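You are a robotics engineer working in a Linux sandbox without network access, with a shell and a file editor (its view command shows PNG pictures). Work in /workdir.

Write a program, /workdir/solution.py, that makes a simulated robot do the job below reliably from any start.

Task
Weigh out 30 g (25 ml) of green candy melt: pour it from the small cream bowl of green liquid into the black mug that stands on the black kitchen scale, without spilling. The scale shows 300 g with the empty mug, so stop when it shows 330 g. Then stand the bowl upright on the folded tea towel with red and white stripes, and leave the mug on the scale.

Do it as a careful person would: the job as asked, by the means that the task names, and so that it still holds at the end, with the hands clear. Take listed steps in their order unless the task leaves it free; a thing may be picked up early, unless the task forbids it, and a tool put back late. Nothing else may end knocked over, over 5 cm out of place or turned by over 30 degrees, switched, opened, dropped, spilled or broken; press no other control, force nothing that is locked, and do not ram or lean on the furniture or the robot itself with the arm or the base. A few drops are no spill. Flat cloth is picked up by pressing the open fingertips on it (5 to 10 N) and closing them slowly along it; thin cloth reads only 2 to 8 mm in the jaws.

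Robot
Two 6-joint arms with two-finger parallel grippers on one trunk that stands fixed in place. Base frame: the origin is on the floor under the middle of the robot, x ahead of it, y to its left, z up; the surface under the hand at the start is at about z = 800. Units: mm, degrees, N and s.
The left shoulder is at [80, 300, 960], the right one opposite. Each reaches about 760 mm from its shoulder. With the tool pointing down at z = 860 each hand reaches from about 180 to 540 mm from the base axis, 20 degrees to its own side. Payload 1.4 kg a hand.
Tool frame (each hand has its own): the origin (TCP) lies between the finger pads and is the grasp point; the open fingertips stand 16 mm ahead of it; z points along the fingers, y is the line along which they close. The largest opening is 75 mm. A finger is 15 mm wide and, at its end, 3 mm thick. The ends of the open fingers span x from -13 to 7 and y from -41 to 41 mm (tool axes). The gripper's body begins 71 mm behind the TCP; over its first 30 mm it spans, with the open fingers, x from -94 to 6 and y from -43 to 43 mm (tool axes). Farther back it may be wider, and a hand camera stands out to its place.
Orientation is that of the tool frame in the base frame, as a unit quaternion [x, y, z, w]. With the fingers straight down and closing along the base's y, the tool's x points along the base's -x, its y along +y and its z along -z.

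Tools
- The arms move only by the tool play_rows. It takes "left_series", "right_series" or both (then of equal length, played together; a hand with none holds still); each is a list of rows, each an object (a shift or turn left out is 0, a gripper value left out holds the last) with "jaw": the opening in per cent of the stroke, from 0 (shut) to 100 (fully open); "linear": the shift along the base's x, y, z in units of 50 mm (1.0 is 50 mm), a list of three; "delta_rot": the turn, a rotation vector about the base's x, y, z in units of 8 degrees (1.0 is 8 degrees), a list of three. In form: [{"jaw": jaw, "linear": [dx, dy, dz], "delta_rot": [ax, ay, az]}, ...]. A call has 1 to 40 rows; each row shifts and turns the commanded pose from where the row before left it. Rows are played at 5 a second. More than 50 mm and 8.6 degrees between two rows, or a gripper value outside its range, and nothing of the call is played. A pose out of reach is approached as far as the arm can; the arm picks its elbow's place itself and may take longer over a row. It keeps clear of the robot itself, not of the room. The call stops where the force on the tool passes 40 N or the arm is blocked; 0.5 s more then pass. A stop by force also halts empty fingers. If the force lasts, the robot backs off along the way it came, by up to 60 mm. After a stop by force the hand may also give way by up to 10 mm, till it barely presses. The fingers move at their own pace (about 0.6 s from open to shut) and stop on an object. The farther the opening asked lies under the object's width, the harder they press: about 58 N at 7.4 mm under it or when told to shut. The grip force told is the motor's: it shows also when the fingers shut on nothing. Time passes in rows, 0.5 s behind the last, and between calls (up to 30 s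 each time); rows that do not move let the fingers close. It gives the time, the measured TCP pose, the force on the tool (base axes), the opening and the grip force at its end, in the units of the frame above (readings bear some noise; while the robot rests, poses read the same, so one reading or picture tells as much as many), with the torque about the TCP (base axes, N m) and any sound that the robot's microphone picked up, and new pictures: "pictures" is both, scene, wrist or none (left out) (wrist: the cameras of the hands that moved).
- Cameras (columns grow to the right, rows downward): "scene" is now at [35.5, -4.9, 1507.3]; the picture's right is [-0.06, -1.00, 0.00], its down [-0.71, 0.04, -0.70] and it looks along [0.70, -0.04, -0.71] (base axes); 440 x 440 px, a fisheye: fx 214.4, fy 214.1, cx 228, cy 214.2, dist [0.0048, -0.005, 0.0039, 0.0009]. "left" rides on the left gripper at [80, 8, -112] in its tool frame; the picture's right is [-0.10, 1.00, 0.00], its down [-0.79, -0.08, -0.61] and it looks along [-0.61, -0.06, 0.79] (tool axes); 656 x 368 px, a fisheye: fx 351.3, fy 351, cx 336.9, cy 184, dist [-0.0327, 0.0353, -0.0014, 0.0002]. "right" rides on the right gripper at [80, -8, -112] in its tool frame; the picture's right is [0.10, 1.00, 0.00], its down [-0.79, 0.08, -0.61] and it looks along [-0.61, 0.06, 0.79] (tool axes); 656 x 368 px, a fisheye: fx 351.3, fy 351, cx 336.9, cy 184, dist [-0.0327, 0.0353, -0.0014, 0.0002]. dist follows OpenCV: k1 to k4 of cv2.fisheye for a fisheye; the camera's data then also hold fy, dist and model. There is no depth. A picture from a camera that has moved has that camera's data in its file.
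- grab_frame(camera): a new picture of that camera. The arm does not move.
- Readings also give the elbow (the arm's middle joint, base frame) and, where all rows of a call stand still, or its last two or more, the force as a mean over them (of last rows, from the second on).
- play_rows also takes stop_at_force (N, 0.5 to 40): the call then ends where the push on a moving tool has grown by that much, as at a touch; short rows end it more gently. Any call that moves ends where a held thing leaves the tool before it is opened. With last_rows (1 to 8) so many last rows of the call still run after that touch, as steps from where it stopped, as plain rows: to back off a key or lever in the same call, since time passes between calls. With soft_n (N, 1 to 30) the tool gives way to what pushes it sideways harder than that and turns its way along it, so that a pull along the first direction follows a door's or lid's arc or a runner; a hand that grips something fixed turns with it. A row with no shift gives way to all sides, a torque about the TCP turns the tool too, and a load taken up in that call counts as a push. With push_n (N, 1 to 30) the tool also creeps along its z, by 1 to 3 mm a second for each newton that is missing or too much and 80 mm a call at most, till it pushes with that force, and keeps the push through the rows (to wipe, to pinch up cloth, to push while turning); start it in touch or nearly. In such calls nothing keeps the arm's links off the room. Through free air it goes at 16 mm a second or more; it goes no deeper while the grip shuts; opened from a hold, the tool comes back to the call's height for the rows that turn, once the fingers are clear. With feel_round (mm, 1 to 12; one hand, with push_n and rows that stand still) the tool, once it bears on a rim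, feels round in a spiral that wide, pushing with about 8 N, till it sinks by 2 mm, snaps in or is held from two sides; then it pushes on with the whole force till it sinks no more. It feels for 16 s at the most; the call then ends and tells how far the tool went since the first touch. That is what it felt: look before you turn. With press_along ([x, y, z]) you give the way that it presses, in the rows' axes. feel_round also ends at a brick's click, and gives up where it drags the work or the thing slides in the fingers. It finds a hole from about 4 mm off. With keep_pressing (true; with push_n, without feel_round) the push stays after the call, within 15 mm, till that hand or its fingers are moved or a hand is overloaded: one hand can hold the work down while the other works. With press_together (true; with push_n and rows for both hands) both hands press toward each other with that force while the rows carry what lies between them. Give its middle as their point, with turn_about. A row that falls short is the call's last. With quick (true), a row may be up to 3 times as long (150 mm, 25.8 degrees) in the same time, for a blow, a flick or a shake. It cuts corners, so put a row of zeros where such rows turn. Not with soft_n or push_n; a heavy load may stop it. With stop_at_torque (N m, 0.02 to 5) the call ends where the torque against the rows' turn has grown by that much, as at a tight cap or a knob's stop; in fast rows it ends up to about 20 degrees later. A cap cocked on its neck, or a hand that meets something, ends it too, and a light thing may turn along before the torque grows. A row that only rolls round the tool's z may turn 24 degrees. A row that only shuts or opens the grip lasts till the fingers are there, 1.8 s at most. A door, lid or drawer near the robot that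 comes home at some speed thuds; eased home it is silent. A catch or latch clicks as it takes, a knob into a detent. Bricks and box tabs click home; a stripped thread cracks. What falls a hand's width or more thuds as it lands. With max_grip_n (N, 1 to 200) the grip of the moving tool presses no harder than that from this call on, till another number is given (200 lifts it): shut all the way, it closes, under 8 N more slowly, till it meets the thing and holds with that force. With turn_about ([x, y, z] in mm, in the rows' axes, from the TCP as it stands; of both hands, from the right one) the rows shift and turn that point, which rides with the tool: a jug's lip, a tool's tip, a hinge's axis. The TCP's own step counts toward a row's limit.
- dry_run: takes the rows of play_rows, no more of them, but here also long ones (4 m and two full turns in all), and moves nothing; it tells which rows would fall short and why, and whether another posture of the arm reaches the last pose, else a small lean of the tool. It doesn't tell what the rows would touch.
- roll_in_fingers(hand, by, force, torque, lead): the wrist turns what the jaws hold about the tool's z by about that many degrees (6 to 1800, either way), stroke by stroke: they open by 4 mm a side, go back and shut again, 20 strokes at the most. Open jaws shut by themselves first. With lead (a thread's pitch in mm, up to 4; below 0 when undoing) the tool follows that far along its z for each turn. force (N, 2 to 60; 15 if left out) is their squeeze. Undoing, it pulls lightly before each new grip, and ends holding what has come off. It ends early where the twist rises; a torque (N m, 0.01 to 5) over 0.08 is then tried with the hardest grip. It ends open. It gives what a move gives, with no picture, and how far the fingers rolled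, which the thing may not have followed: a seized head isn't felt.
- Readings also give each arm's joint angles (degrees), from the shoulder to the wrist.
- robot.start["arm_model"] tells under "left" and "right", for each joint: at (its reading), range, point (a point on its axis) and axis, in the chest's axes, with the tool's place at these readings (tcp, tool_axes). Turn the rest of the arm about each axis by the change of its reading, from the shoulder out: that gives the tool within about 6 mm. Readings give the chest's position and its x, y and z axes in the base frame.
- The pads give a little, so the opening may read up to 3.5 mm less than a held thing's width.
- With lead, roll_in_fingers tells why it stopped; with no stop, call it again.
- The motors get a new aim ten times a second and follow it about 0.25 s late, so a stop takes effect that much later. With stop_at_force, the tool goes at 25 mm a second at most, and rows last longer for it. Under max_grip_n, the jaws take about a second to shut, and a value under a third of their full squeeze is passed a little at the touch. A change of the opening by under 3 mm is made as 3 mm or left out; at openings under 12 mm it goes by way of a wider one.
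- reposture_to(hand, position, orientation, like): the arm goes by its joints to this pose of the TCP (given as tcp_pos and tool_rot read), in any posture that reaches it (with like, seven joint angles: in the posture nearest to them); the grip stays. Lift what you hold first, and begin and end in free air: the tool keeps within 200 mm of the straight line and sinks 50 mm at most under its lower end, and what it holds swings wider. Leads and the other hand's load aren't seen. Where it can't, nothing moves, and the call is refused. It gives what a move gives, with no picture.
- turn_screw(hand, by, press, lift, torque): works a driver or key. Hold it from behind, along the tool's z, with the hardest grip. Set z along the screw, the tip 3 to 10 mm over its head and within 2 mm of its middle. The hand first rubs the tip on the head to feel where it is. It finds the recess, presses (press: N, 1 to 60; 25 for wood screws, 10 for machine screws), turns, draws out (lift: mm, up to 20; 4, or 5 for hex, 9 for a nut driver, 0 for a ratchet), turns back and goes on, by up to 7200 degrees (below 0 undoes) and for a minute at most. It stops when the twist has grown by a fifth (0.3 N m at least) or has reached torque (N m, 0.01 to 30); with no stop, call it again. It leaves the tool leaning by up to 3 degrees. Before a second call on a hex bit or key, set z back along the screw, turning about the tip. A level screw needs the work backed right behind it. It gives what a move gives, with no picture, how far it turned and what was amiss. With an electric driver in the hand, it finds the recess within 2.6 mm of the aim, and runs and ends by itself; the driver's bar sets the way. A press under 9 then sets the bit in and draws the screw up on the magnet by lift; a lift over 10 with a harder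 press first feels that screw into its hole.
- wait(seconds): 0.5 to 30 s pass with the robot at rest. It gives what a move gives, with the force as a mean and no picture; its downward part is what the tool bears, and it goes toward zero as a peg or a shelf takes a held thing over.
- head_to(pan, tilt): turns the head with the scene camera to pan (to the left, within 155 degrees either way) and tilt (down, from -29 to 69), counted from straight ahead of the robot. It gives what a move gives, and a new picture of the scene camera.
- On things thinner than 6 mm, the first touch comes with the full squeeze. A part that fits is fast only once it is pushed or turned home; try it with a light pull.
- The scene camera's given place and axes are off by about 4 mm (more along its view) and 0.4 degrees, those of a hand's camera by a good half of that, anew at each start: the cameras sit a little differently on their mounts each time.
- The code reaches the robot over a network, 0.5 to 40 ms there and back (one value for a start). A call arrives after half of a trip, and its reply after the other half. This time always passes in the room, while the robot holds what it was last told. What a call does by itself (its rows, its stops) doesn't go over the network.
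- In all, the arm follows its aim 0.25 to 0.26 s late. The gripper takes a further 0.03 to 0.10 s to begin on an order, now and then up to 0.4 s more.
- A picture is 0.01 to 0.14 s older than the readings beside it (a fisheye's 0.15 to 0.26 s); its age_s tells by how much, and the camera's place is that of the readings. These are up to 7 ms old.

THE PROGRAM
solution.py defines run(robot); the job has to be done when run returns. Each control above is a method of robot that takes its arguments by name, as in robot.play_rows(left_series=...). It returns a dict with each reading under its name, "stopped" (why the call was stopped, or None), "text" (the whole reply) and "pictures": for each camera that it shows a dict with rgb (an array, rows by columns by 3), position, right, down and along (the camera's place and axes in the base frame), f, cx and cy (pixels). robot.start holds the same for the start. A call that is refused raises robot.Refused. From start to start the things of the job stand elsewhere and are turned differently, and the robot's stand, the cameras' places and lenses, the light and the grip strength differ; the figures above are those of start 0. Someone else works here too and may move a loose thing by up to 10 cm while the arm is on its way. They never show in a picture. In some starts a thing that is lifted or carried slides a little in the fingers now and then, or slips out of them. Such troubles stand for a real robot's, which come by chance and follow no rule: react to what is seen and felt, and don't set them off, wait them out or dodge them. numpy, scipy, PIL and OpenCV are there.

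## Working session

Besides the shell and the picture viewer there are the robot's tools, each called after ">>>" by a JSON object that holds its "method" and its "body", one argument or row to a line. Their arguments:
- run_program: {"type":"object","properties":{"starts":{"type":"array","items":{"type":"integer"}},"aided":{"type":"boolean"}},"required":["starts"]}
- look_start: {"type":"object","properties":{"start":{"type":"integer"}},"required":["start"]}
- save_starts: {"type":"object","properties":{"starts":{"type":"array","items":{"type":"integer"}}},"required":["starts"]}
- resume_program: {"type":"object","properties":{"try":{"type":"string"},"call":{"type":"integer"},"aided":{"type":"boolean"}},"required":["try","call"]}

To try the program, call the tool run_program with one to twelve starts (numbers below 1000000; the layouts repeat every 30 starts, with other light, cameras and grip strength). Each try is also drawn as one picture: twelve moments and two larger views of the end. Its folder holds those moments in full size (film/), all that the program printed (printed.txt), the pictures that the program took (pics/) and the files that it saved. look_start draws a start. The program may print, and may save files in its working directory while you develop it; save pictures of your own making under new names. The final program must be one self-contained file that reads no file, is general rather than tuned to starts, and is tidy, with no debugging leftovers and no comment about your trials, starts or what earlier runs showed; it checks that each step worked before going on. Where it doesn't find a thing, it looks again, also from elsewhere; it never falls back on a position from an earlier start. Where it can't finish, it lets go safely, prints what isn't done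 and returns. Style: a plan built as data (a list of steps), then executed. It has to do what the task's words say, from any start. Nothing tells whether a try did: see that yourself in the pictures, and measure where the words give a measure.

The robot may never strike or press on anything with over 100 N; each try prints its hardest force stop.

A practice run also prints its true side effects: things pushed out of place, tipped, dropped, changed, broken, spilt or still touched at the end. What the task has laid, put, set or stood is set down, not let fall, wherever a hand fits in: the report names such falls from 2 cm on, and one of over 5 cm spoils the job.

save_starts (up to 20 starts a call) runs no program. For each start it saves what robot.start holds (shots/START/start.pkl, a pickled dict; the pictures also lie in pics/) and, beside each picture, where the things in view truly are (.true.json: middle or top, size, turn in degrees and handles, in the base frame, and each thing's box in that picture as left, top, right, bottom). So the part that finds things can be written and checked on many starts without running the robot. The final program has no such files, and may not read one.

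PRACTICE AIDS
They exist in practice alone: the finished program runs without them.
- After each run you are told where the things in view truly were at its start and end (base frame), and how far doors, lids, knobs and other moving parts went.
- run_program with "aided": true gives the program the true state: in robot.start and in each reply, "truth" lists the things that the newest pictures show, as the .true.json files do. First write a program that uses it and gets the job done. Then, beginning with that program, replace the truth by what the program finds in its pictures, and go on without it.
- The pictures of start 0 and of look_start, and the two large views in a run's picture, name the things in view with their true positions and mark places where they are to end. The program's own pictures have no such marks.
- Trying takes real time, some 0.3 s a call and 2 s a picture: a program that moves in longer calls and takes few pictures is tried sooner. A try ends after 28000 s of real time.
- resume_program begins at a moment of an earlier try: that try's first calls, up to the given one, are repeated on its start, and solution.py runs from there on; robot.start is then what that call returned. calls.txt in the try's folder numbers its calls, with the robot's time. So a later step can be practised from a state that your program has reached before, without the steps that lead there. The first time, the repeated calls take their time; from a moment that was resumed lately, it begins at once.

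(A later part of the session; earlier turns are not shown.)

```bash
cd /workdir; ls; wc -l src/*; cat src/a_base.py
```

```text
dev
pics
runs
shots
solution.py
src
start0
v
  183 src/a_base.py
  178 src/b_see.py
  109 src/c_scene.py
  112 src/d_read.py
  124 src/e_arm.py
  200 src/f_plan.py
  337 src/g_job.py
 1243 total
"""Weighs green candy melt into the mug on the scale and stands the bowl on the tea towel.

One hand pinches the bowl's rim and pours; the camera of the other reads the scale.
Lengths are in mm and angles in degrees; a pose is a 4 x 4 matrix.
"""
import collections
import copy
import itertools
import math

import cv2
import numpy as np
from scipy.spatial.transform import Rotation as Rot

EMPTY_GRAMS, WANTED_GRAMS = 300, 330

TABLE = 800.0
BOWL_R, BOWL_H, WALL_SLOPE = 40.5, 39.0, 16.5
BOWL_PROFILE = np.array([[40.5, -1.5], [39.3, -6], [37.85, -11], [35.8, -16],
                         [33.4, -21.5], [30.2, -27], [27.3, -30.5], [22, -34]])
MUG_R, MUG_H = 39.0, 95.0
SCALE_SIZE, SCALE_H = (220, 170), 18.0
DISPLAY_SIZE, DISPLAY_X = (24, 62), -86.0
TOWEL_SIDE, TOWEL_H = 160.0, 17.0
CANDLE_R = 38.0

UP = np.array([0.0, 0.0, 1.0])


class Setback(Exception):
    """A step did not work out."""


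# ---------------------------------------------------------------- geometry

def unit(v):
    v = np.asarray(v, float)
    return v / np.linalg.norm(v)


def turn(axis, degrees):
    x, y, z = unit(axis)
    k = np.array([[0, -z, y], [z, 0, -x], [-y, x, 0]])
    a = math.radians(degrees)
    return np.eye(3) + math.sin(a) * k + (1 - math.cos(a)) * k @ k


def rotvec(R):
    return np.degrees(Rot.from_matrix(R).as_rotvec())


def from_rotvec(v):
    return Rot.from_rotvec(np.radians(v)).as_matrix()


def pose(p=(0, 0, 0), R=np.eye(3)):
    T = np.eye(4)
    T[:3, 3], T[:3, :3] = p, R
    return T


def level(p, yaw):
    return pose(p, turn(UP, yaw))


def shifted(T, d):
    return pose(T[:3, 3] + d, T[:3, :3])


def apply(T, points):
    return np.asarray(points, float) @ T[:3, :3].T + T[:3, 3]


def blend(A, B, share):
    v = rotvec(B[:3, :3] @ A[:3, :3].T)
    return pose(A[:3, 3] + share * (B[:3, 3] - A[:3, 3]), from_rotvec(share * v) @ A[:3, :3])


def gap(A, B):
    """Distance and angle between two poses."""
    return np.linalg.norm(B[:3, 3] - A[:3, 3]), np.linalg.norm(rotvec(B[:3, :3] @ A[:3, :3].T))


def heading(a, b):
    return math.degrees(math.atan2(b[1] - a[1], b[0] - a[0]))


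def along(yaw):
    return turn(UP, yaw)[:, 0]


def circle(r, z=0.0, n=72):
    a = (np.arange(n) + 0.5) * 2 * np.pi / n
    return np.stack([r * np.cos(a), r * np.sin(a), np.full(n, z)], 1)


def pointing_down(yaw, pitch):
    """Tool axes with the fingers pitched forward from straight down."""
    return turn(UP, yaw) @ turn([0, 1, 0], -pitch) @ np.diag([-1.0, 1.0, -1.0])


class Kinematics:
    """One arm's six moving joints, from the robot's arm model."""
    MOVING = [0, 1, 3, 4, 5, 6]

    def __init__(self, start, hand):
        model = start["arm_model"][hand]
        chest = pose(start["chest position"], np.array(start["chest axes"], float).T)
        self.at = np.array(model["at"])[self.MOVING]
        self.low, self.high = np.array(model["range"])[self.MOVING].T
        self.points = apply(chest, np.array(model["point"])[self.MOVING])
        self.axes = np.array([unit(chest[:3, :3] @ model["axis"][i]) for i in self.MOVING])
        self.tool = chest @ pose(model["tcp"], np.array(model["tool_axes"]).T)
        self.tool[:3, :3] = Rot.from_matrix(self.tool[:3, :3]).as_matrix()
        self.shoulder = self.points[0]
        self.side = 1 if hand == "left" else -1

    def chain(self, q):
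        """The tool's pose, and a point on and the way of each joint's axis."""
        T, points, axes = np.eye(4), [], []
        for point, axis, angle in zip(self.points, self.axes, q - self.at):
            points.append(apply(T, point))
            axes.append(T[:3, :3] @ axis)
            R = turn(axis, angle)
            T = T @ pose(point - R @ point, R)
        return T @ self.tool, np.array(points), np.array(axes)

    def forward(self, q):
        return self.chain(q)[0]

    def inverse(self, goal, q, rounds=40):
        """Joint angles near q for a tool pose, and by how much they miss it."""
        for _ in range(rounds):
            T, points, axes = self.chain(q)
            error = np.r_[goal[:3, 3] - T[:3, 3], 200 * np.radians(rotvec(goal[:3, :3] @ T[:3, :3].T))]
            if np.linalg.norm(error) < 0.05:
                break
            J = np.vstack([np.cross(axes, T[:3, 3] - points).T, 200 * axes.T])
            step = np.degrees(J.T @ np.linalg.solve(J @ J.T + 25 * np.eye(6), error))
            q = np.clip(q + step * 20 / max(np.abs(step).max(), 20), self.low, self.high)
        return q, float(np.linalg.norm(error))


class Camera:
    """A fisheye picture with its place; `free` marks the pixels that nothing known hides."""

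    def __init__(self, picture):
        self.rgb = picture["rgb"]
        self.p = np.array(picture["position"], float)
        self.R = Rot.from_matrix(np.array([picture[k] for k in ("right", "down", "along")], float).T).as_matrix()
        self.f = np.array([picture["f"], picture.get("fy", picture["f"])], float)
        self.c = np.array([picture["cx"], picture["cy"]], float)
        self.k = np.array(picture.get("dist", np.zeros(4)), float)
        self.free = np.pad(np.ones(np.subtract(self.rgb.shape[:2], 6), np.float32), 3)

    def placed(self, T):
        cam = copy.copy(self)
        cam.p, cam.R, cam.free = T[:3, 3], T[:3, :3], self.free.copy()
        return cam

    def bend(self, angle):
        return angle * np.polyval(np.r_[self.k[::-1], 1], angle * angle)

    def project(self, points):
        v = (np.asarray(points, float) - self.p) @ self.R
        r = np.hypot(v[..., 0], v[..., 1]) + 1e-12
        return v[..., :2] * (self.bend(np.arctan2(r, v[..., 2])) / r)[..., None] * self.f + self.c

    def rays(self, uv):
        m = (np.asarray(uv, float) - self.c) / self.f
        angle = bent = np.hypot(m[..., 0], m[..., 1]) + 1e-12
        for _ in range(8):
            angle = angle - (self.bend(angle) - bent)
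        return np.concatenate([m * (np.sin(angle) / bent)[..., None], np.cos(angle)[..., None]], -1) @ self.R.T

    def on_level(self, uv, z):
        rays = self.rays(uv)
        return self.p + rays * ((z - self.p[2]) / rays[..., 2])[..., None]

    def hide_behind(self, corners):
        hull = cv2.convexHull(self.project(corners).round().astype(np.int32))
        cv2.fillConvexPoly(self.free, hull, 0)
        cv2.polylines(self.free, [hull], True, 0, 7)
```

```bash
cd /workdir; cat src/e_arm.py src/f_plan.py
```

```text
# ---------------------------------------------------------------- moving the arms

class Link:
    """The robot's controls, with the newest value of each reading."""

    def __init__(self, robot):
        self.robot, self.readings = robot, dict(robot.start)

    def call(self, control, **arguments):
        try:
            reply = getattr(self.robot, control)(**arguments)
        except self.robot.Refused as refusal:
            raise Setback(f"{control} was refused: {refusal}")
        self.readings.update(reply)
        return reply


class Arm:
    """One arm. It keeps apart where it was told to go (aim) and where its soft joints got to (pose)."""
    FRICTION = np.array([0.25, 0.8, 0.5, 0.45, 0.45, 0.4])

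    def __init__(self, link, hand):
        self.link, self.hand = link, hand
        self.kin = Kinematics(link.readings, hand)
        self.aim_at_pose()
        self.lens = Camera(link.readings["pictures"][hand])
        self.mount = np.linalg.inv(self.pose) @ pose(self.lens.p, self.lens.R)
        self.mount[:3, 3] += camera_shift(self.lens.placed(self.mount), self.width)

    def reading(self, name):
        return self.link.readings[f"{self.hand}_{name}"]

    @property
    def width(self):
        return self.reading("width")

    @property
    def pose(self):
        return pose(self.reading("tcp_pos"), Rot.from_quat(self.reading("tool_rot")).as_matrix())

    @property
    def q(self):
        return self.kin.inverse(self.pose, np.array(self.reading("joint angles"))[Kinematics.MOVING])[0]

    def aim_at_pose(self):
        self.aim, self.q_aim, self.slack = self.pose, self.q, np.zeros(6)

    def camera_at(self, tool):
        return self.lens.placed(tool @ self.mount)

    def look(self, settle=True):
        if settle:
            self.link.call("wait", seconds=0.5)
        cam = self.camera_at(self.pose)
        cam.rgb = self.link.call("grab_frame", camera=self.hand)["pictures"][self.hand]["rgb"]
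        for corners in fingers(self.width):
            cam.hide_behind(apply(self.pose, corners))
        return cam

    def play(self, poses, jaws=None):
        for first in range(0, len(poses), 40):
            part, rows = poses[first:first + 40], []
            for i, (A, B) in enumerate(zip([self.aim] + part, part)):
                rows.append({"linear": ((B[:3, 3] - A[:3, 3]) / 50).tolist(),
                             "delta_rot": (rotvec(B[:3, :3] @ A[:3, :3].T) / 8).tolist()})
                if jaws is not None:
                    rows[-1]["jaw"] = float(jaws[min(first + i, len(jaws) - 1)])
            lag = self.q_aim - self.q
            stopped = self.link.call("play_rows", **{self.hand + "_series": rows})["stopped"]
            if stopped:
                self.aim_at_pose()
                raise Setback(f"the {self.hand} arm was stopped: {stopped}")
            self.aim, self.q_aim = part[-1], self.kin.inverse(part[-1], self.q)[0]
            self.slack = np.clip(self.slack + self.q_aim - self.q - lag, -self.FRICTION, self.FRICTION)

    @staticmethod
    def eased(seconds):
        count = max(1, math.ceil(7.5 * seconds))
        s = np.arange(1, count + 1) / count
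        return s * s * (3 - 2 * s)

    def line(self, goal, speed=120, spin=25, jaws=None):
        distance, angle = gap(self.aim, goal)
        self.play([blend(self.aim, goal, s) for s in self.eased(max(distance / speed, angle / spin))], jaws)

    def swing(self, q):
        distance, angle = gap(self.aim, self.kin.forward(q))
        seconds = max(np.abs(q - self.q_aim).max() / 25, distance / 140, angle / 25)
        self.play([self.kin.forward(self.q_aim + s * (q - self.q_aim)) for s in self.eased(seconds)])

    def set_jaws(self, jaws):
        self.play([self.aim] * len(jaws), jaws)

    def nudge(self, goal, speed, jaws=None):
        """Aims so that the joints, friction and all, come to rest at the goal."""
        step = self.kin.inverse(goal, self.q)[0] - self.q
        extra = self.FRICTION * np.clip(step / 0.25, -1, 1) - self.slack
        self.line(self.kin.forward(self.q_aim + step + extra), speed, jaws=jaws)

    def trim(self, shift, loose):
        """Shifts the tool a little with the wrist alone; along the way `loose` it may end anywhere."""
        T, points, axes = self.kin.chain(self.q)
        across, wrist, step = np.eye(3) - np.outer(loose, loose), slice(3, 5), np.zeros(6)
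        J = np.radians(across @ np.cross(axes, T[:3, 3] - points).T)
        step[wrist] = np.linalg.lstsq(J[:, wrist], across @ shift, rcond=None)[0]
        step += np.where(abs(step) > 0.2, 0.5 * (self.FRICTION * np.sign(step) - self.slack), 0)
        self.line(self.kin.forward(self.q_aim + step), 20)

    def rise(self):
        """Lifts the empty hand over all that stands near, pitching it forward where the reach asks for it."""
        p = self.aim[:3, 3]
        axis = along(heading(self.kin.shoulder, p) + 90)
        goals = [pose([p[0], p[1], FREE_HEIGHT], turn(axis, -pitch) @ self.aim[:3, :3]) for pitch in range(0, 41, 5)]
        if p[2] < FREE_HEIGHT - 5:
            self.line(next((T for T in goals if trace(self.kin, [T], self.q)), goals[0]), 80)

    def park(self):
        goal = pose([300, 400 * self.kin.side, FREE_HEIGHT + 15], pointing_down(15 * self.kin.side, 15))
        if gap(self.aim, goal)[0] > 1:
            self.swing(self.kin.inverse(goal, EASY_POSTURE)[0])
        if self.width < 70:
            self.set_jaws([100] * 4)


# ---------------------------------------------------------------- choosing poses

FREE_HEIGHT, CARRY_HEIGHT = TABLE + 185, TABLE + 225
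PINCH_DEPTH, LEANS = 15.0, range(24, 63, 2)
LIP_PAST_MIDDLE, POUR_CLEARANCE, DRY_TILT, FULL_TILT = 8.0, 18.0, 8.0, 65.0
EASY_POSTURE = np.array([0.0, 30.0, 90.0, 20.0, 90.0, 0.0])
BOWL_HULL = np.vstack([circle(r, z, 24) for r, z in [(BOWL_R, 0), *BOWL_PROFILE, (20, -BOWL_H)]])
HAND_BALLS = np.array([[88, 0, -123, 20], [50, 0, -124, 12], [-3, 18, 5, 10], [-3, -18, 5, 10],
                       [-18, 22, -35, 22], [-18, -22, -35, 22], [-20, 25, -86, 30], [-20, -25, -86, 30],
                       [-66, 25, -86, 32], [-66, -25, -86, 32], [-44, 0, -135, 42], [-44, 0, -185, 45]], float)


def balls(kin, q):
    """Balls (x, y, z, radius) that cover a hand and its arm."""
    T, points, _ = kin.chain(q)
    links = np.vstack([np.linspace(points[1], points[2], 5), np.linspace(points[2], points[3], 5)])
    return np.vstack([np.c_[apply(T, HAND_BALLS[:, :3]), HAND_BALLS[:, 3]], np.c_[links, np.full(10, 48.0)]])


def room(spheres, posts):
    """The least gap between balls and upright posts (x, y, top, radius)."""
    posts = np.asarray(posts, float)[:, None]
    beside = np.hypot(spheres[:, 0] - posts[..., 0], spheres[:, 1] - posts[..., 1]) - posts[..., 3]
    over = spheres[:, 2] - posts[..., 2]
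    distance = np.where((beside > 0) & (over > 0), np.hypot(beside, over), np.maximum(beside, over))
    return float((distance - spheres[:, 3]).min())


def apart(a, b):
    """The least gap between two sets of balls."""
    return float((np.linalg.norm(a[:, None, :3] - b[:, :3], axis=2) - a[:, None, 3] - b[:, 3]).min())


def joint_room(kin, q):
    """Degrees to the nearest joint limit or to a nearly straight elbow."""
    return float(min((q - kin.low).min(), (kin.high - q).min(), q[2] - 18))


def trace(kin, poses, q=EASY_POSTURE):
    """Joint angles along straight lines through the poses, or None where they leave the arm's reach."""
    path = []
    for A, B in zip(poses[:1] + poses, poses):
        distance, angle = gap(A, B)
        count = max(1, math.ceil(max(distance / 35, angle / 12)))
        for i in range(1, count + 1):
            q, miss = kin.inverse(blend(A, B, i / count), q, 25)
            if miss > 0.5 or joint_room(kin, q) < 5:
                return None
            path.append(q)
    return path


def cheapest(options, what):
    """The option (cost, ...) that costs least, without its cost."""
    if not options:
        raise Setback(f"found no way to {what}")
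    return min(options, key=lambda option: option[0])[1:]


def pinch(side, lean):
    """The tool's pose in the bowl's frame (origin mid rim), astride the wall on its left (1) or right (-1)."""
    out, forward = np.array([0.0, side, 0.0]), np.array([1.0, 0.0, 0.0])
    slope, lean = math.radians(WALL_SLOPE), math.radians(lean)
    down_wall = -math.cos(slope) * UP - math.sin(slope) * out
    y = side * (math.cos(slope) * out - math.sin(slope) * UP)
    z = math.cos(lean) * down_wall + math.sin(lean) * forward
    tips = ((BOWL_R - 1.8) * out + (PINCH_DEPTH - FINGER[2, 0] * math.sin(lean)) * down_wall
            + 0.5 * PINCH_DEPTH * math.tan(lean) * forward)
    return pose(tips - FINGER[2, 2] * z, np.array([np.cross(y, z), y, z]).T)


def approach(kin, bowl, lean):
    """Tool poses on the way to the pinch: in free air, where the camera has a good look, just over the rim, on it."""
    grasp, way = bowl @ pinch(kin.side, lean), heading(kin.shoulder, bowl[:3, 3])

    def raised(back, rise, nod):
        return pose(grasp[:3, 3] - (back + 2.5 * nod) * along(way) + rise * UP, turn(along(way + 90), nod) @ grasp[:3, :3])

    return [raised(90, 150, max(0, lean - 44)), raised(68, 52, max(0, lean - 44)), raised(13, 27, 0), grasp]


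def plan_grasp(arms, rim, posts):
    """The arm, the fingers' lean and the bowl frame's heading for pinching the rim on that arm's outer side."""
    options = []
    for swings in ((20, 30, 40), (-10, 0, 10, 50, 60, 70)):
        for arm, swing, lean in itertools.product(arms, swings, LEANS):
            yaw = heading(arm.kin.shoulder, rim) + arm.kin.side * swing
            poses = approach(arm.kin, level(rim, yaw), lean)
            end = trace(arm.kin, [shifted(poses[-1], 8 * UP)])
            path = end and (end[0][2] < 48 or lean <= 38) and trace(arm.kin, [shifted(T, 8 * UP) for T in poses])
            free = min(room(balls(arm.kin, q), posts) for q in path) if path else 0
            if free > 8:
                cost = (0.4 * abs(lean - 38) + 0.6 * max(0, lean - 54) + 0.8 * max(0, 38 - end[0][2])
                        + 0.3 * max(0, 45 - free) + 0.05 * abs(swing - 30))
                options.append((cost, arm, lean, yaw))
        if options:
            break
    return cheapest(options, "reach the bowl")


def bent_elbow_lean(arm, bowl, lean, margin):
    """The least lean from this one on that leaves the elbow well bent, even if the bowl stands farther by margin."""
    farther = shifted(bowl, margin * along(heading(arm.kin.shoulder, bowl[:3, 3])))
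    for lean in range(lean, LEANS[-1] + 1):
        path = trace(arm.kin, [farther @ pinch(arm.kin.side, lean)], arm.q)
        if path and path[0][2] > 34:
            break
    return lean


def pour_pose(mug, yaw, side, tilt):
    """The bowl's pose, tipped away from the fingers, with both its lip and its foot over the mug's mouth.

    A slow stream clings to the outer wall and drips off farther down, so the lip goes past the mug's middle.
    """
    tipped = level(np.zeros(3), yaw) @ pose(R=turn([1, 0, 0], side * tilt)) @ pose([0, side * BOWL_R, 0])
    height = POUR_CLEARANCE - apply(tipped, BOWL_HULL)[:, 2].min()
    return shifted(tipped, mug + height * UP - side * LIP_PAST_MIDDLE * along(yaw + 90))


def plan_pour(kin, grip, mug):
    """The bowl's heading at which the arm tips it most freely."""
    options = []
    for swing in range(-40, 61, 10):
        yaw = heading(kin.shoulder, mug) + kin.side * swing
        poses = [pour_pose(mug, yaw, kin.side, tilt) for tilt in (0, 30, FULL_TILT)]
        path = trace(kin, [B @ grip for B in [shifted(poses[0], 50 * UP)] + poses])
        if path:
            tight = min(min(joint_room(kin, q), 170 - q[2]) for q in path)
            options.append((max(0, 30 - tight) + 0.1 * abs(swing - 10), yaw))
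    return cheapest(options, "tip the bowl over the mug")[0]


def plan_peek(arm, grip, mug, yaw):
    """A pose of the bowl beside the mug at which the holding hand's camera sees the mug's whole rim."""
    side, options = arm.kin.side, []
    ring = mug + np.vstack([circle(MUG_R, n=24), circle(MUG_R + 10, n=24)])
    for short, back, rise in itertools.product((45, 65, 85), (0, 20, 40), (0, 8, 16)):
        B = shifted(pour_pose(mug, yaw, side, DRY_TILT - 2), side * short * along(yaw + 90) - back * along(yaw) + rise * UP)
        if trace(arm.kin, [shifted(B, 45 * UP) @ grip, B @ grip]):
            cam = arm.camera_at(B @ grip)
            cam.hide_behind(apply(B, BOWL_HULL))
            options.append((-sample(cam.free, cam.project(ring)).mean() - 0.003 * rise + 0.0005 * (back + short), B))
    return cheapest(options, "look at the mug")[0]


def plan_aside(kin, grip, start):
    """A pose of the held bowl that leaves the scene camera's view of the table free."""
    options = []
    for bearing, distance, swing in itertools.product((28, 20), (400, 450, 500), (0, 20)):
        spot = kin.shoulder + distance * along(kin.side * bearing)
        B = level([spot[0], spot[1], CARRY_HEIGHT], kin.side * (bearing + swing))
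        if trace(kin, [start @ grip, B @ grip]):
            options.append((gap(start, B)[0] - 20 * bearing, B))
    return cheapest(options, "hold the bowl aside")[0]


def plan_set_down(kin, grip, spot, posts):
    """The bowl's heading at which the arm can stand it on the spot."""
    options = []
    for swing in range(-30, 61, 10):
        yaw = heading(kin.shoulder, spot) + kin.side * swing
        down = level(spot + BOWL_H * UP, yaw) @ grip
        path = trace(kin, [shifted(down, 150 * UP), shifted(down, -10 * UP)])
        free = min(room(balls(kin, q), posts) for q in path) if path else -99
        if free > -5:
            tight = min(joint_room(kin, q) for q in path)
            options.append((max(0, 25 - tight) + 0.5 * max(0, 50 - free) + 0.1 * abs(swing - 20), yaw))
    return cheapest(options, "set the bowl down")[0]


def view_margin(uv):
    """How far pixels of a hand's camera lie from the picture's edge and from the open fingers."""
    u, v = uv.T
    between_fingers = np.minimum(80 - abs(u - 330), 280 - v)
    return np.minimum(np.minimum(328 - abs(u - 328), v), np.maximum(135 - v, between_fingers)).min()


def plan_view(arm, display, others, posts, tried):
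    """Joint angles, unlike those tried, at which this hand's camera reads the display clear of the other arm."""
    kin, options = arm.kin, []
    for bearing, distance, slope in itertools.product(range(70, 181, 10), (190, 210, 230, 260, 290), (35, 45, 55, 65)):
        yaw = kin.side * bearing + 180
        right = along(yaw + 90)
        eye, look = display - distance * turn(right, slope) @ along(yaw), turn(right, slope - 17) @ along(yaw)
        tool = pose(eye, np.array([right, np.cross(look, right), look]).T) @ np.linalg.inv(arm.mount)
        path = view_margin(arm.camera_at(tool).project(display + circle(36, n=8))) > 8 and trace(kin, [tool])
        if not path or apart(np.c_[np.linspace(eye, display, 8)[:5], np.full(5, 20)], others) < 0:
            continue
        q = path[0]
        swept = np.vstack([balls(kin, between) for between in np.linspace(arm.q_aim, q, 10)])
        free = min(room(swept, posts), apart(swept, others) - 10)
        if free > 25:
            cost = (0.1 * distance / math.sin(math.radians(slope)) + 0.4 * max(0, 55 - free)
                    + 0.5 * max(0, 20 - joint_room(kin, q)) + 0.3 * max(0, -10 - q[1]) + 0.02 * abs(bearing - 130)
                    + sum(max(0, 25 - np.abs(q - old).max()) for old in tried))
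            options.append((cost, q))
    return cheapest(options, "see the scale's display")[0]
```

```bash
cd /workdir; cat src/g_job.py; cat dev/wrap.py; cat dev/t11.py
```

```text
# ---------------------------------------------------------------- the job

HEAD_POSES = [(0, 50), (0, 62), (-18, 45), (18, 45)]
GOOD_BOWL_FIT, GOOD_MUG_FIT = 0.46, 0.42
ROUNDS = 7


class Job:
    """The steps of the job, and what is known so far."""

    def __init__(self, robot):
        self.link = Link(robot)
        self.arms = [Arm(self.link, hand) for hand in ("left", "right")]
        self.bowl = self.mug = self.scale = self.towel = None
        self.holder = self.viewer = self.grams = None
        self.grip = self.home = self.pour_yaw = self.display = None
        self.candles, self.views_tried = [], []
        self.sag = np.zeros(3)
        self.flow_tilt = DRY_TILT
        self.weighed = False

    # -- what is known

    def posts(self):
        plate = [[*apply(self.scale, [x, 0, 0]), SCALE_SIZE[1] / 2 + 5] for x in (-30, 30)]
        return self.candles + plate + [[*self.mug, MUG_R], [*(self.mug - 12 * UP), MUG_R + 38]]

    def over_towel(self, point):
        return np.abs(apply(np.linalg.inv(self.towel), point)[:2]).max() < TOWEL_SIDE / 2 - 30

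    def bowl_is_wanted(self):
        return not self.holder and not (self.weighed and self.over_towel(self.bowl))

    def held_pose(self):
        return self.holder.pose @ np.linalg.inv(self.grip)

    # -- looking round

    def clear_view(self):
        if self.holder and self.holder.width < 0.6:
            self.holder = None
        for arm in self.arms:
            if arm is not self.holder:
                if arm is not self.viewer:
                    if arm.width < 30:
                        arm.set_jaws([45] * 3)
                    arm.rise()
                arm.park()
        self.viewer = None
        if self.holder:
            self.raise_bowl()
            self.carry(plan_aside(self.holder.kin, self.grip, self.held_pose()), 80)

    def survey(self):
        for pan, tilt in HEAD_POSES:
            cam = Camera(self.link.call("head_to", pan=pan, tilt=tilt)["pictures"]["scene"])
            towel, scale = find_towel(cam), find_scale(cam)
            mug = None if scale is None else find_mug(cam, scale)
            bowl = None if towel is None else find_bowl(cam, towel[2, 3], towel[:3, 3], TOWEL_SIDE / 2)
            if bowl is None:
                bowl = self.bowl if self.holder else find_bowl(cam, TABLE, np.array([450, 0]), 430)
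            found = {"towel": towel, "scale": scale, "mug": mug, "bowl": bowl}
            missing = [name for name, place in found.items() if place is None]
            if not missing:
                self.towel, self.scale, self.mug, self.bowl = towel, scale, mug, bowl
                self.candles = self.candles if self.holder else find_candles(cam)
                return
        raise Setback("cannot see the " + " or the ".join(missing))

    # -- taking the bowl

    def sight_bowl(self, arm, expected, span):
        """The pose of the standing bowl, from the hand's camera."""
        cam = arm.look()
        bowl, fit = locate(cam, expected, bowl_outline, span)
        from_above = unit(cam.p - bowl[:3, 3])[2] > 0.25
        if fit < GOOD_BOWL_FIT or gap(bowl, expected)[0] > span or from_above and not shows_green(cam, bowl):
            raise Setback("the bowl does not stand where it was seen")
        return bowl

    def pick_up(self):
        arm, lean, yaw = plan_grasp(self.arms, self.bowl, self.posts())
        high, look = approach(arm.kin, level(self.bowl + 8 * UP, yaw), lean)[:2]
        arm.swing(trace(arm.kin, [high])[0])
        arm.line(look)
        bowl = self.sight_bowl(arm, level(self.bowl, yaw), 32)
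        lean = bent_elbow_lean(arm, bowl, lean, 6)
        arm.nudge(approach(arm.kin, bowl, lean)[2], 40, jaws=[45])
        bowl = self.sight_bowl(arm, level(bowl[:3, 3], yaw), 14)
        bowl = self.straddle_rim(arm, bowl, yaw, pinch(arm.kin.side, bent_elbow_lean(arm, bowl, lean, 3)))
        self.grip, self.home = np.linalg.inv(bowl) @ arm.pose, bowl[:3, 3] - BOWL_H * UP
        arm.set_jaws([38, 31, 24, 17, 10, 0, 0, 0, 0])
        if not 1 < arm.width < 9:
            arm.set_jaws([20, 35, 45, 45])
            raise Setback("the fingers did not shut on the bowl's wall")
        self.holder, self.sag = arm, np.zeros(3)
        self.lift_off()

    def straddle_rim(self, arm, bowl, yaw, grip):
        """Brings the open fingers astride the rim, and gives the bowl's pose as last seen."""
        arm.nudge(shifted(bowl @ grip, 3 * UP), 25)
        for tries in range(10):
            bowl = self.sight_bowl(arm, level(bowl[:3, 3], yaw), 10)
            shift = (bowl @ grip)[:3, 3] - arm.pose[:3, 3]
            ahead, across, up = shift @ bowl[:3, :3]
            slack = 1 + 0.15 * max(0, tries - 3)
            if abs(across) < 1.5 * slack and abs(up) < 1.7 * slack and abs(ahead) < 5:
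                return bowl
            if abs(ahead + 0.7 * up) > 4.5:
                arm.nudge(bowl @ grip, 15)
            else:
                arm.trim(shift, bowl[:3, 0])
        raise Setback("the fingers did not get astride the rim")

    def lift_off(self):
        """Lifts from the shoulder, so that the bowl is not dragged."""
        arm, ground = self.holder, self.holder.pose[2, 3]
        for step in [[0, -4.5, -0.5, -1, 0, 0]] + [[0, -1.5, 0, 0, 0, 0]] * 5:
            arm.line(arm.kin.forward(arm.q_aim + step), 40)
            if arm.pose[2, 3] > ground + 20:
                break
        self.check_hold(arm.look())
        self.raise_bowl()

    # -- carrying it

    def check_hold(self, cam=None):
        """Makes sure that the bowl is still held; with a picture, follows where it has slid in the fingers."""
        if self.holder.width < 0.6:
            raise Setback("the bowl has slipped out of the fingers")
        if cam is not None:
            bowl, fit = locate(cam, self.held_pose(), bowl_outline, 12, tilt=1.0)
            if fit > GOOD_BOWL_FIT:
                self.grip = np.linalg.inv(pose(bowl[:3, 3], self.held_pose()[:3, :3])) @ self.holder.pose

    def carry(self, bowl, speed, spin=20):
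        """Takes the held bowl to a pose, and learns how far the arm falls short for the next move."""
        goal = bowl @ self.grip
        if gap(self.holder.pose, goal)[0] > 100:
            self.sag = 8 * UP
        self.holder.line(shifted(goal, self.sag), speed, spin)
        self.check_hold()
        miss = goal[:3, 3] - self.holder.pose[:3, 3]
        if np.linalg.norm(miss) > 3:
            self.sag = np.clip(self.sag + 0.6 * miss, -30, 30)

    def raise_bowl(self):
        """Levels the bowl and raises it over all that stands near, drawing it in if the arm is stretched."""
        kin, now = self.holder.kin, self.held_pose()
        back = np.clip(np.linalg.norm((now[:3, 3] - kin.shoulder)[:2]) - 520, 0, 65)
        spot = now[:3, 3] - back * along(heading(kin.shoulder, now[:3, 3]))
        self.carry(level([spot[0], spot[1], CARRY_HEIGHT], heading(np.zeros(2), now[:2, 0])), 60)

    def bring_to_mug(self):
        arm = self.holder
        self.pour_yaw = plan_pour(arm.kin, self.grip, self.mug)
        peek = plan_peek(arm, self.grip, self.mug, self.pour_yaw)
        self.carry(level(peek[:3, 3] + 45 * UP, self.pour_yaw), 80)
        self.carry(shifted(peek, 15 * UP), 40, 8)
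        self.carry(peek, 30)
        cam = arm.look()
        self.check_hold(cam)
        cam.hide_behind(apply(self.held_pose(), BOWL_HULL))
        mug, fit = locate(cam, pose(self.mug), mug_outline, 30, tilt=3.0)
        if fit < GOOD_MUG_FIT or np.linalg.norm(mug[:3, 3] - self.mug) > 30:
            raise Setback("the mug does not stand where it was seen")
        self.mug = mug[:3, 3]
        self.carry(shifted(self.pour_pose(DRY_TILT - 2), 10 * UP), 40)

    # -- weighing

    def pour_pose(self, tilt):
        return pour_pose(self.mug, self.pour_yaw, self.holder.kin.side, tilt)

    def read_scale(self):
        return self.display.read(self.viewer.look(settle=False))

    def steady_grams(self):
        """What the scale shows once it has stopped changing."""
        last = None
        for _ in range(8):
            self.link.call("wait", seconds=0.8)
            grams = self.read_scale()
            if grams is not None and grams == last and EMPTY_GRAMS - 3 <= grams < EMPTY_GRAMS + 150:
                return grams
            last = grams
        raise Setback("cannot read the scale")

    def watch_scale(self):
        arm, kin = next(arm for arm in self.arms if arm is not self.holder), self.holder.kin
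        tipping = [self.pour_pose(tilt) for tilt in (0, 25, 50)]
        others = np.vstack([balls(kin, kin.inverse(B @ self.grip, self.holder.q)[0]) for B in tipping]
                           + [[*apply(B, -10 * UP), BOWL_R + 3] for B in tipping])
        face = self.scale @ pose([DISPLAY_X, 0, 0])
        q = plan_view(arm, face[:3, 3], others, self.posts(), self.views_tried)
        self.views_tried.append(q)
        self.viewer, self.display = arm, Display(face)
        arm.swing(q)
        self.grams = self.steady_grams()

    def stream(self, rise):
        """Tips the bowl bit by bit, ever more gently, until the scale is about to show the wanted weight."""
        tilt, history, unread = self.flow_tilt, [], 0
        self.carry(shifted(self.pour_pose(tilt), rise * UP), 30, 12)
        for _ in range(120):
            self.carry(shifted(self.pour_pose(tilt), rise * UP), 30, 15)
            self.flow_tilt = tilt
            grams, now = self.read_scale(), self.link.readings["clock"]
            if grams is None or grams < self.grams - 3:
                unread += 1
                if unread > 2:
                    raise Setback("lost sight of the scale's display")
                continue
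            history, unread = history[-3:] + [(now, grams)], 0
            flow = (grams - history[0][1]) / max(now - history[0][0], 0.5)
            if grams + 0.9 * flow >= WANTED_GRAMS:
                return
            if flow < min(1.8, 0.25 + 0.1 * (WANTED_GRAMS - grams)):
                if tilt >= FULL_TILT and flow == 0:
                    break
                tilt = min(FULL_TILT, tilt + (1.5 if grams <= EMPTY_GRAMS else 0.7))
        raise Setback("no more runs out of the bowl")

    def pour(self):
        for tries in range(5):
            if self.grams >= WANTED_GRAMS:
                break
            try:
                self.stream(rise=3 * tries)
            finally:
                self.flow_tilt = max(DRY_TILT, self.flow_tilt - 2)
                self.carry(shifted(self.pour_pose(max(0, self.flow_tilt - 14)), (4 + 3 * tries) * UP), 60, 25)
            self.grams = self.steady_grams()
        self.carry(shifted(self.pour_pose(0), 25 * UP), 40, 12)
        self.grams = self.steady_grams()
        if self.grams < WANTED_GRAMS:
            raise Setback(f"the scale shows only {self.grams} g")
        self.weighed = True
        self.viewer.park()
        self.viewer = None

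    # -- setting it down

    def check_towel(self):
        if towel_has_moved(Camera(self.link.call("grab_frame", camera="scene")["pictures"]["scene"]), self.towel):
            raise Setback("the towel does not lie where it was seen")

    def stand_bowl(self, spot, last_check=lambda: None):
        """Lowers the bowl on the spot until the arm no longer follows, and lets go."""
        arm = self.holder
        self.check_hold(arm.look())
        yaw = plan_set_down(arm.kin, self.grip, spot, self.posts())
        self.carry(level([spot[0], spot[1], max(self.held_pose()[2, 3], FREE_HEIGHT + 10)], yaw), 80)
        self.carry(level(spot + (BOWL_H + 60) * UP, yaw), 60)
        last_check()
        self.carry(level(spot + (BOWL_H + 30) * UP, yaw), 40)
        free_lag = math.inf
        for _ in range(16):
            arm.line(shifted(arm.aim, -4 * UP), 15)
            self.check_hold()
            lag = arm.pose[2, 3] - arm.aim[2, 3]
            free_lag = min(free_lag, lag)
            if lag > free_lag + 7 and self.held_pose()[2, 3] < spot[2] + BOWL_H + 22:
                break
        else:
            raise Setback("the bowl does not touch down")
        arm.set_jaws([12, 20, 28, 36, 45, 45])
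        self.holder = None
        arm.line(shifted(arm.aim, 45 * UP), 40)

    def set_on_towel(self):
        self.check_towel()
        self.stand_bowl(self.towel[:3, 3], self.check_towel)

    def check_result(self):
        if not self.over_towel(self.bowl):
            raise Setback("the bowl does not stand on the towel")
        if self.grams > WANTED_GRAMS + 2:
            print(f"Not as asked: the scale shows {self.grams} g, more than {WANTED_GRAMS} g.")
        else:
            print(f"Done: the scale shows {self.grams} g and the bowl stands on the towel.")

    def let_go_safely(self):
        """Stands a held bowl on the towel, or else where it came from, and takes the hands away."""
        for action in (self.clear_view, lambda: self.holder and self.set_on_towel(),
                       lambda: self.holder and self.raise_bowl(), lambda: self.holder and self.stand_bowl(self.home),
                       self.clear_view):
            try:
                action()
            except Setback as setback:
                print(f"While letting go: {setback}.")


Step = collections.namedtuple("Step", "goal action needed", defaults=[lambda: True])


def build_plan(job):
    def unweighed():
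        return not job.weighed

    return [
        Step("clear the view", job.clear_view),
        Step("find the bowl, the scale, the mug and the towel", job.survey),
        Step("pick up the bowl", job.pick_up, job.bowl_is_wanted),
        Step("bring the bowl over the mug", job.bring_to_mug, unweighed),
        Step("get the scale's display in view", job.watch_scale, unweighed),
        Step(f"pour until the scale shows {WANTED_GRAMS} g", job.pour, unweighed),
        Step("stand the bowl on the towel", job.set_on_towel, lambda: job.holder),
        Step("take the hands away", job.clear_view),
        Step("look at the result", job.survey),
        Step("check the result", job.check_result),
    ]


def execute(plan):
    """Runs the steps that are still needed, and gives the one that failed, or None."""
    for step in plan:
        try:
            if step.needed():
                step.action()
        except Setback as setback:
            print(f"Could not {step.goal}: {setback}.")
            return step
    return None


def run(robot):
    job = Job(robot)
    plan = build_plan(job)
    for _ in range(ROUNDS):
        failed = execute(plan)
        if failed is None:
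            return
    job.let_go_safely()
    print(f"Not done: {failed.goal}." + ("" if job.weighed else f" The {WANTED_GRAMS - EMPTY_GRAMS} g are not weighed out."))


# ======== development wrapper
import pickle, builtins, time, traceback
np.set_printoptions(precision=1, suppress=True, linewidth=200)
def log(*a):
    with open('log.txt', 'a') as f: builtins.print(*a, file=f)
def print(*a):
    log('##', *a); builtins.print(*a)
_S = dict(n=0, link=None, job=None, quiet=False)
def _tr(name='small bowl'):
    return [(t['centre'], t['yaw'], t['tilt']) for t in _S['link'].readings.get('truth', []) if t['name'] == name]
_call = Link.call
def call(self, control, **kw):
    _S['link'] = self
    r = _call(self, control, **kw); _S['n'] += 1
    if r.get('pictures') and not _S['quiet']:
        pickle.dump({k: v for k, v in self.readings.items() if k != 'arm_model'}, open(f"rep{_S['n']:03d}.pkl", 'wb'))
    if r.get('stopped'): log(_S['n'], 'STOPPED', r['stopped'], r.get('text', '')[:300])
    return r
Link.call = call
_locate = locate
def locate(cam, T, outline, span, **kw):
    M, s = _locate(cam, T, outline, span, **kw)
    pickle.dump(dict(cam=cam.__dict__, T=T, M=M, outline=outline.__name__, span=span, kw=kw, s=s), open(f"fit{_S['n']:03d}{outline.__name__[0]}.pkl", 'wb'))
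    log(_S['n'], outline.__name__[:4], span, 'fit %.2f' % s, 'at', M[:3, 3], 'd', M[:3, 3] - T[:3, 3], 'tilt', M[:2, 2] * 57.3, apply(M, [0, 0, -19.5]) if outline is bowl_outline else '', _tr('small bowl' if outline is bowl_outline else 'mug'))
    return M, s
def _wrap(cls, name, after):
    f = getattr(cls, name)
    def g(self, *a, **k):
        r = f(self, *a, **k); after(self, r, *a); return r
    g.__name__ = name
    setattr(cls, name, g)
def _arm(tag):
    return lambda a, r, *x: log(_S['n'], tag, a.hand, 'p', a.pose[:3, 3], 'lag', a.aim[:3, 3] - a.pose[:3, 3], 'q4 %.0f' % a.q[2], 'w', a.width, 'F', a.reading('force'))
for n in ('nudge', 'trim', 'set_jaws', 'swing'): _wrap(Arm, n, _arm(n))
_wrap(Arm, 'line', lambda a, r, goal, speed=0, *x: speed == 15 and _S['job'].holder and _arm('line')(a, r))
_wrap(Job, '__init__', lambda j, r, *x: _S.update(job=j))
_wrap(Job, 'survey', lambda j, r: log(_S['n'], 'survey bowl', j.bowl, 'mug', j.mug, 'towel', j.towel[:3, 3], 'scale', j.scale[:3, 3], np.array(j.candles).round().tolist()))
def _carry(j, r, B, *x):
    H = j.held_pose()
    _S['carry'] = '%d t%.1f carry tilt %.1f/%.1f err %s sag %s w %.1f q4 %.0f' % (_S['n'], j.link.readings['clock'], math.degrees(math.acos(min(1, B[2, 2]))), math.degrees(math.acos(min(1, H[2, 2]))), H[:3, 3] - B[:3, 3], j.sag, j.holder.width, j.holder.q[2])
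    if not _S['quiet']: log(_S['carry'])
_wrap(Job, 'carry', _carry)
_wrap(Job, 'read_scale', lambda j, r: log(_S['carry'] if _S['quiet'] else _S['n'], '->', r))
_stream = Job.stream
def stream(self, rise):
    _S['quiet'] = True
    try: _stream(self, rise)
    finally: _S['quiet'] = False
Job.stream = stream
_pg = plan_grasp
def plan_grasp(*a):
    r = _pg(*a); log('grasp', r[0].hand, r[1], round(r[2])); return r
exec(open('/workdir/dev/u2.py').read())
import time
for s in map(int,sys.argv[1:]):
    st=shot(s); j=Job(Fake(st)); bowl,mug,towel=world(s); j.mug=mug; j.scale=pose(mug+[-18,-1,-95]); j.candles=[[mug[0]+295,mug[1]-39,950,38],[mug[0]+456,mug[1]+264,988,38]]
    t0=time.time(); posts=j.posts()
    try:
        arm,lean,yaw=plan_grasp(j.arms,bowl,posts); t1=time.time(); kin=arm.kin
        grip=pinch(kin.side,lean); py=plan_pour(kin,grip,mug); peek=plan_peek(arm,grip,mug,py)
        cam=arm.camera_at(peek@grip); cam.hide_behind(apply(peek,BOWL_HULL)); vis=sample(cam.free,cam.project(mug+circle(39))).mean()
        back=np.clip(np.linalg.norm((bowl-kin.shoulder)[:2])-520,0,65); up=level([*(bowl-back*along(heading(kin.shoulder,bowl)))[:2],CARRY_HEIGHT],yaw)
        sy=plan_set_down(kin,grip,towel,posts)
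        path=trace(kin,[B@grip for B in (level(bowl+40*UP,yaw),shifted(up,8*UP),level(peek[:3,3]+45*UP,py),peek,pour_pose(mug,py,kin.side,0),shifted(pour_pose(mug,py,kin.side,0),25*UP),level([*towel[:2],995],sy))])
        v=[a for a in j.arms if a is not arm][0]; v.q_aim=v.kin.inverse(pose([300,400*v.kin.side,1000],pointing_down(15*v.kin.side,15)),EASY_POSTURE)[0]
        tipping=[pour_pose(mug,py,kin.side,t) for t in (0,25,50)]; q0=trace(kin,[tipping[0]@grip])[0]
        others=np.vstack([balls(kin,kin.inverse(B@grip,q0)[0]) for B in tipping]+[[*apply(B,-10*UP),43] for B in tipping])
        disp=mug+[-104,-1,-95]; t2=time.time(); q=plan_view(v,disp,others,posts,[]); c=v.camera_at(v.kin.forward(q)).p-disp
        asd=[plan_aside(kin,grip,B)[:2,3].round() for B in (up,level([*peek[:2,3],CARRY_HEIGHT],py),level([*towel[:2],CARRY_HEIGHT],sy))]
        qp=kin.inverse(pose([300,400*kin.side,1000],pointing_down(15*kin.side,15)),EASY_POSTURE)[0]; qh=trace(kin,[approach(kin,level(bowl+8*UP,yaw),lean)[0]])[0]
        print(s,arm.hand,lean,'sw %.0f pour %.0f set %.0f'%(yaw-heading(kin.shoulder,bowl),py-heading(kin.shoulder,mug),sy-heading(kin.shoulder,towel)),'vis %.2f'%vis,'path',path and '%.0f'%min(room(balls(kin,q),posts) for q in path),
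              'swing %.0f'%min(room(balls(kin,q),posts) for q in np.linspace(qp,qh,12)),'set %.0f'%room(balls(kin,trace(kin,[level(towel+39*UP,sy)@grip])[0]),posts),'view %.0f %.0f'%(np.linalg.norm(c),np.degrees(np.arcsin(unit(c)[2]))),'t %.1f %.1f'%(t1-t0,time.time()-t2))
    except Setback as e: print(s,'FAIL',e)
```

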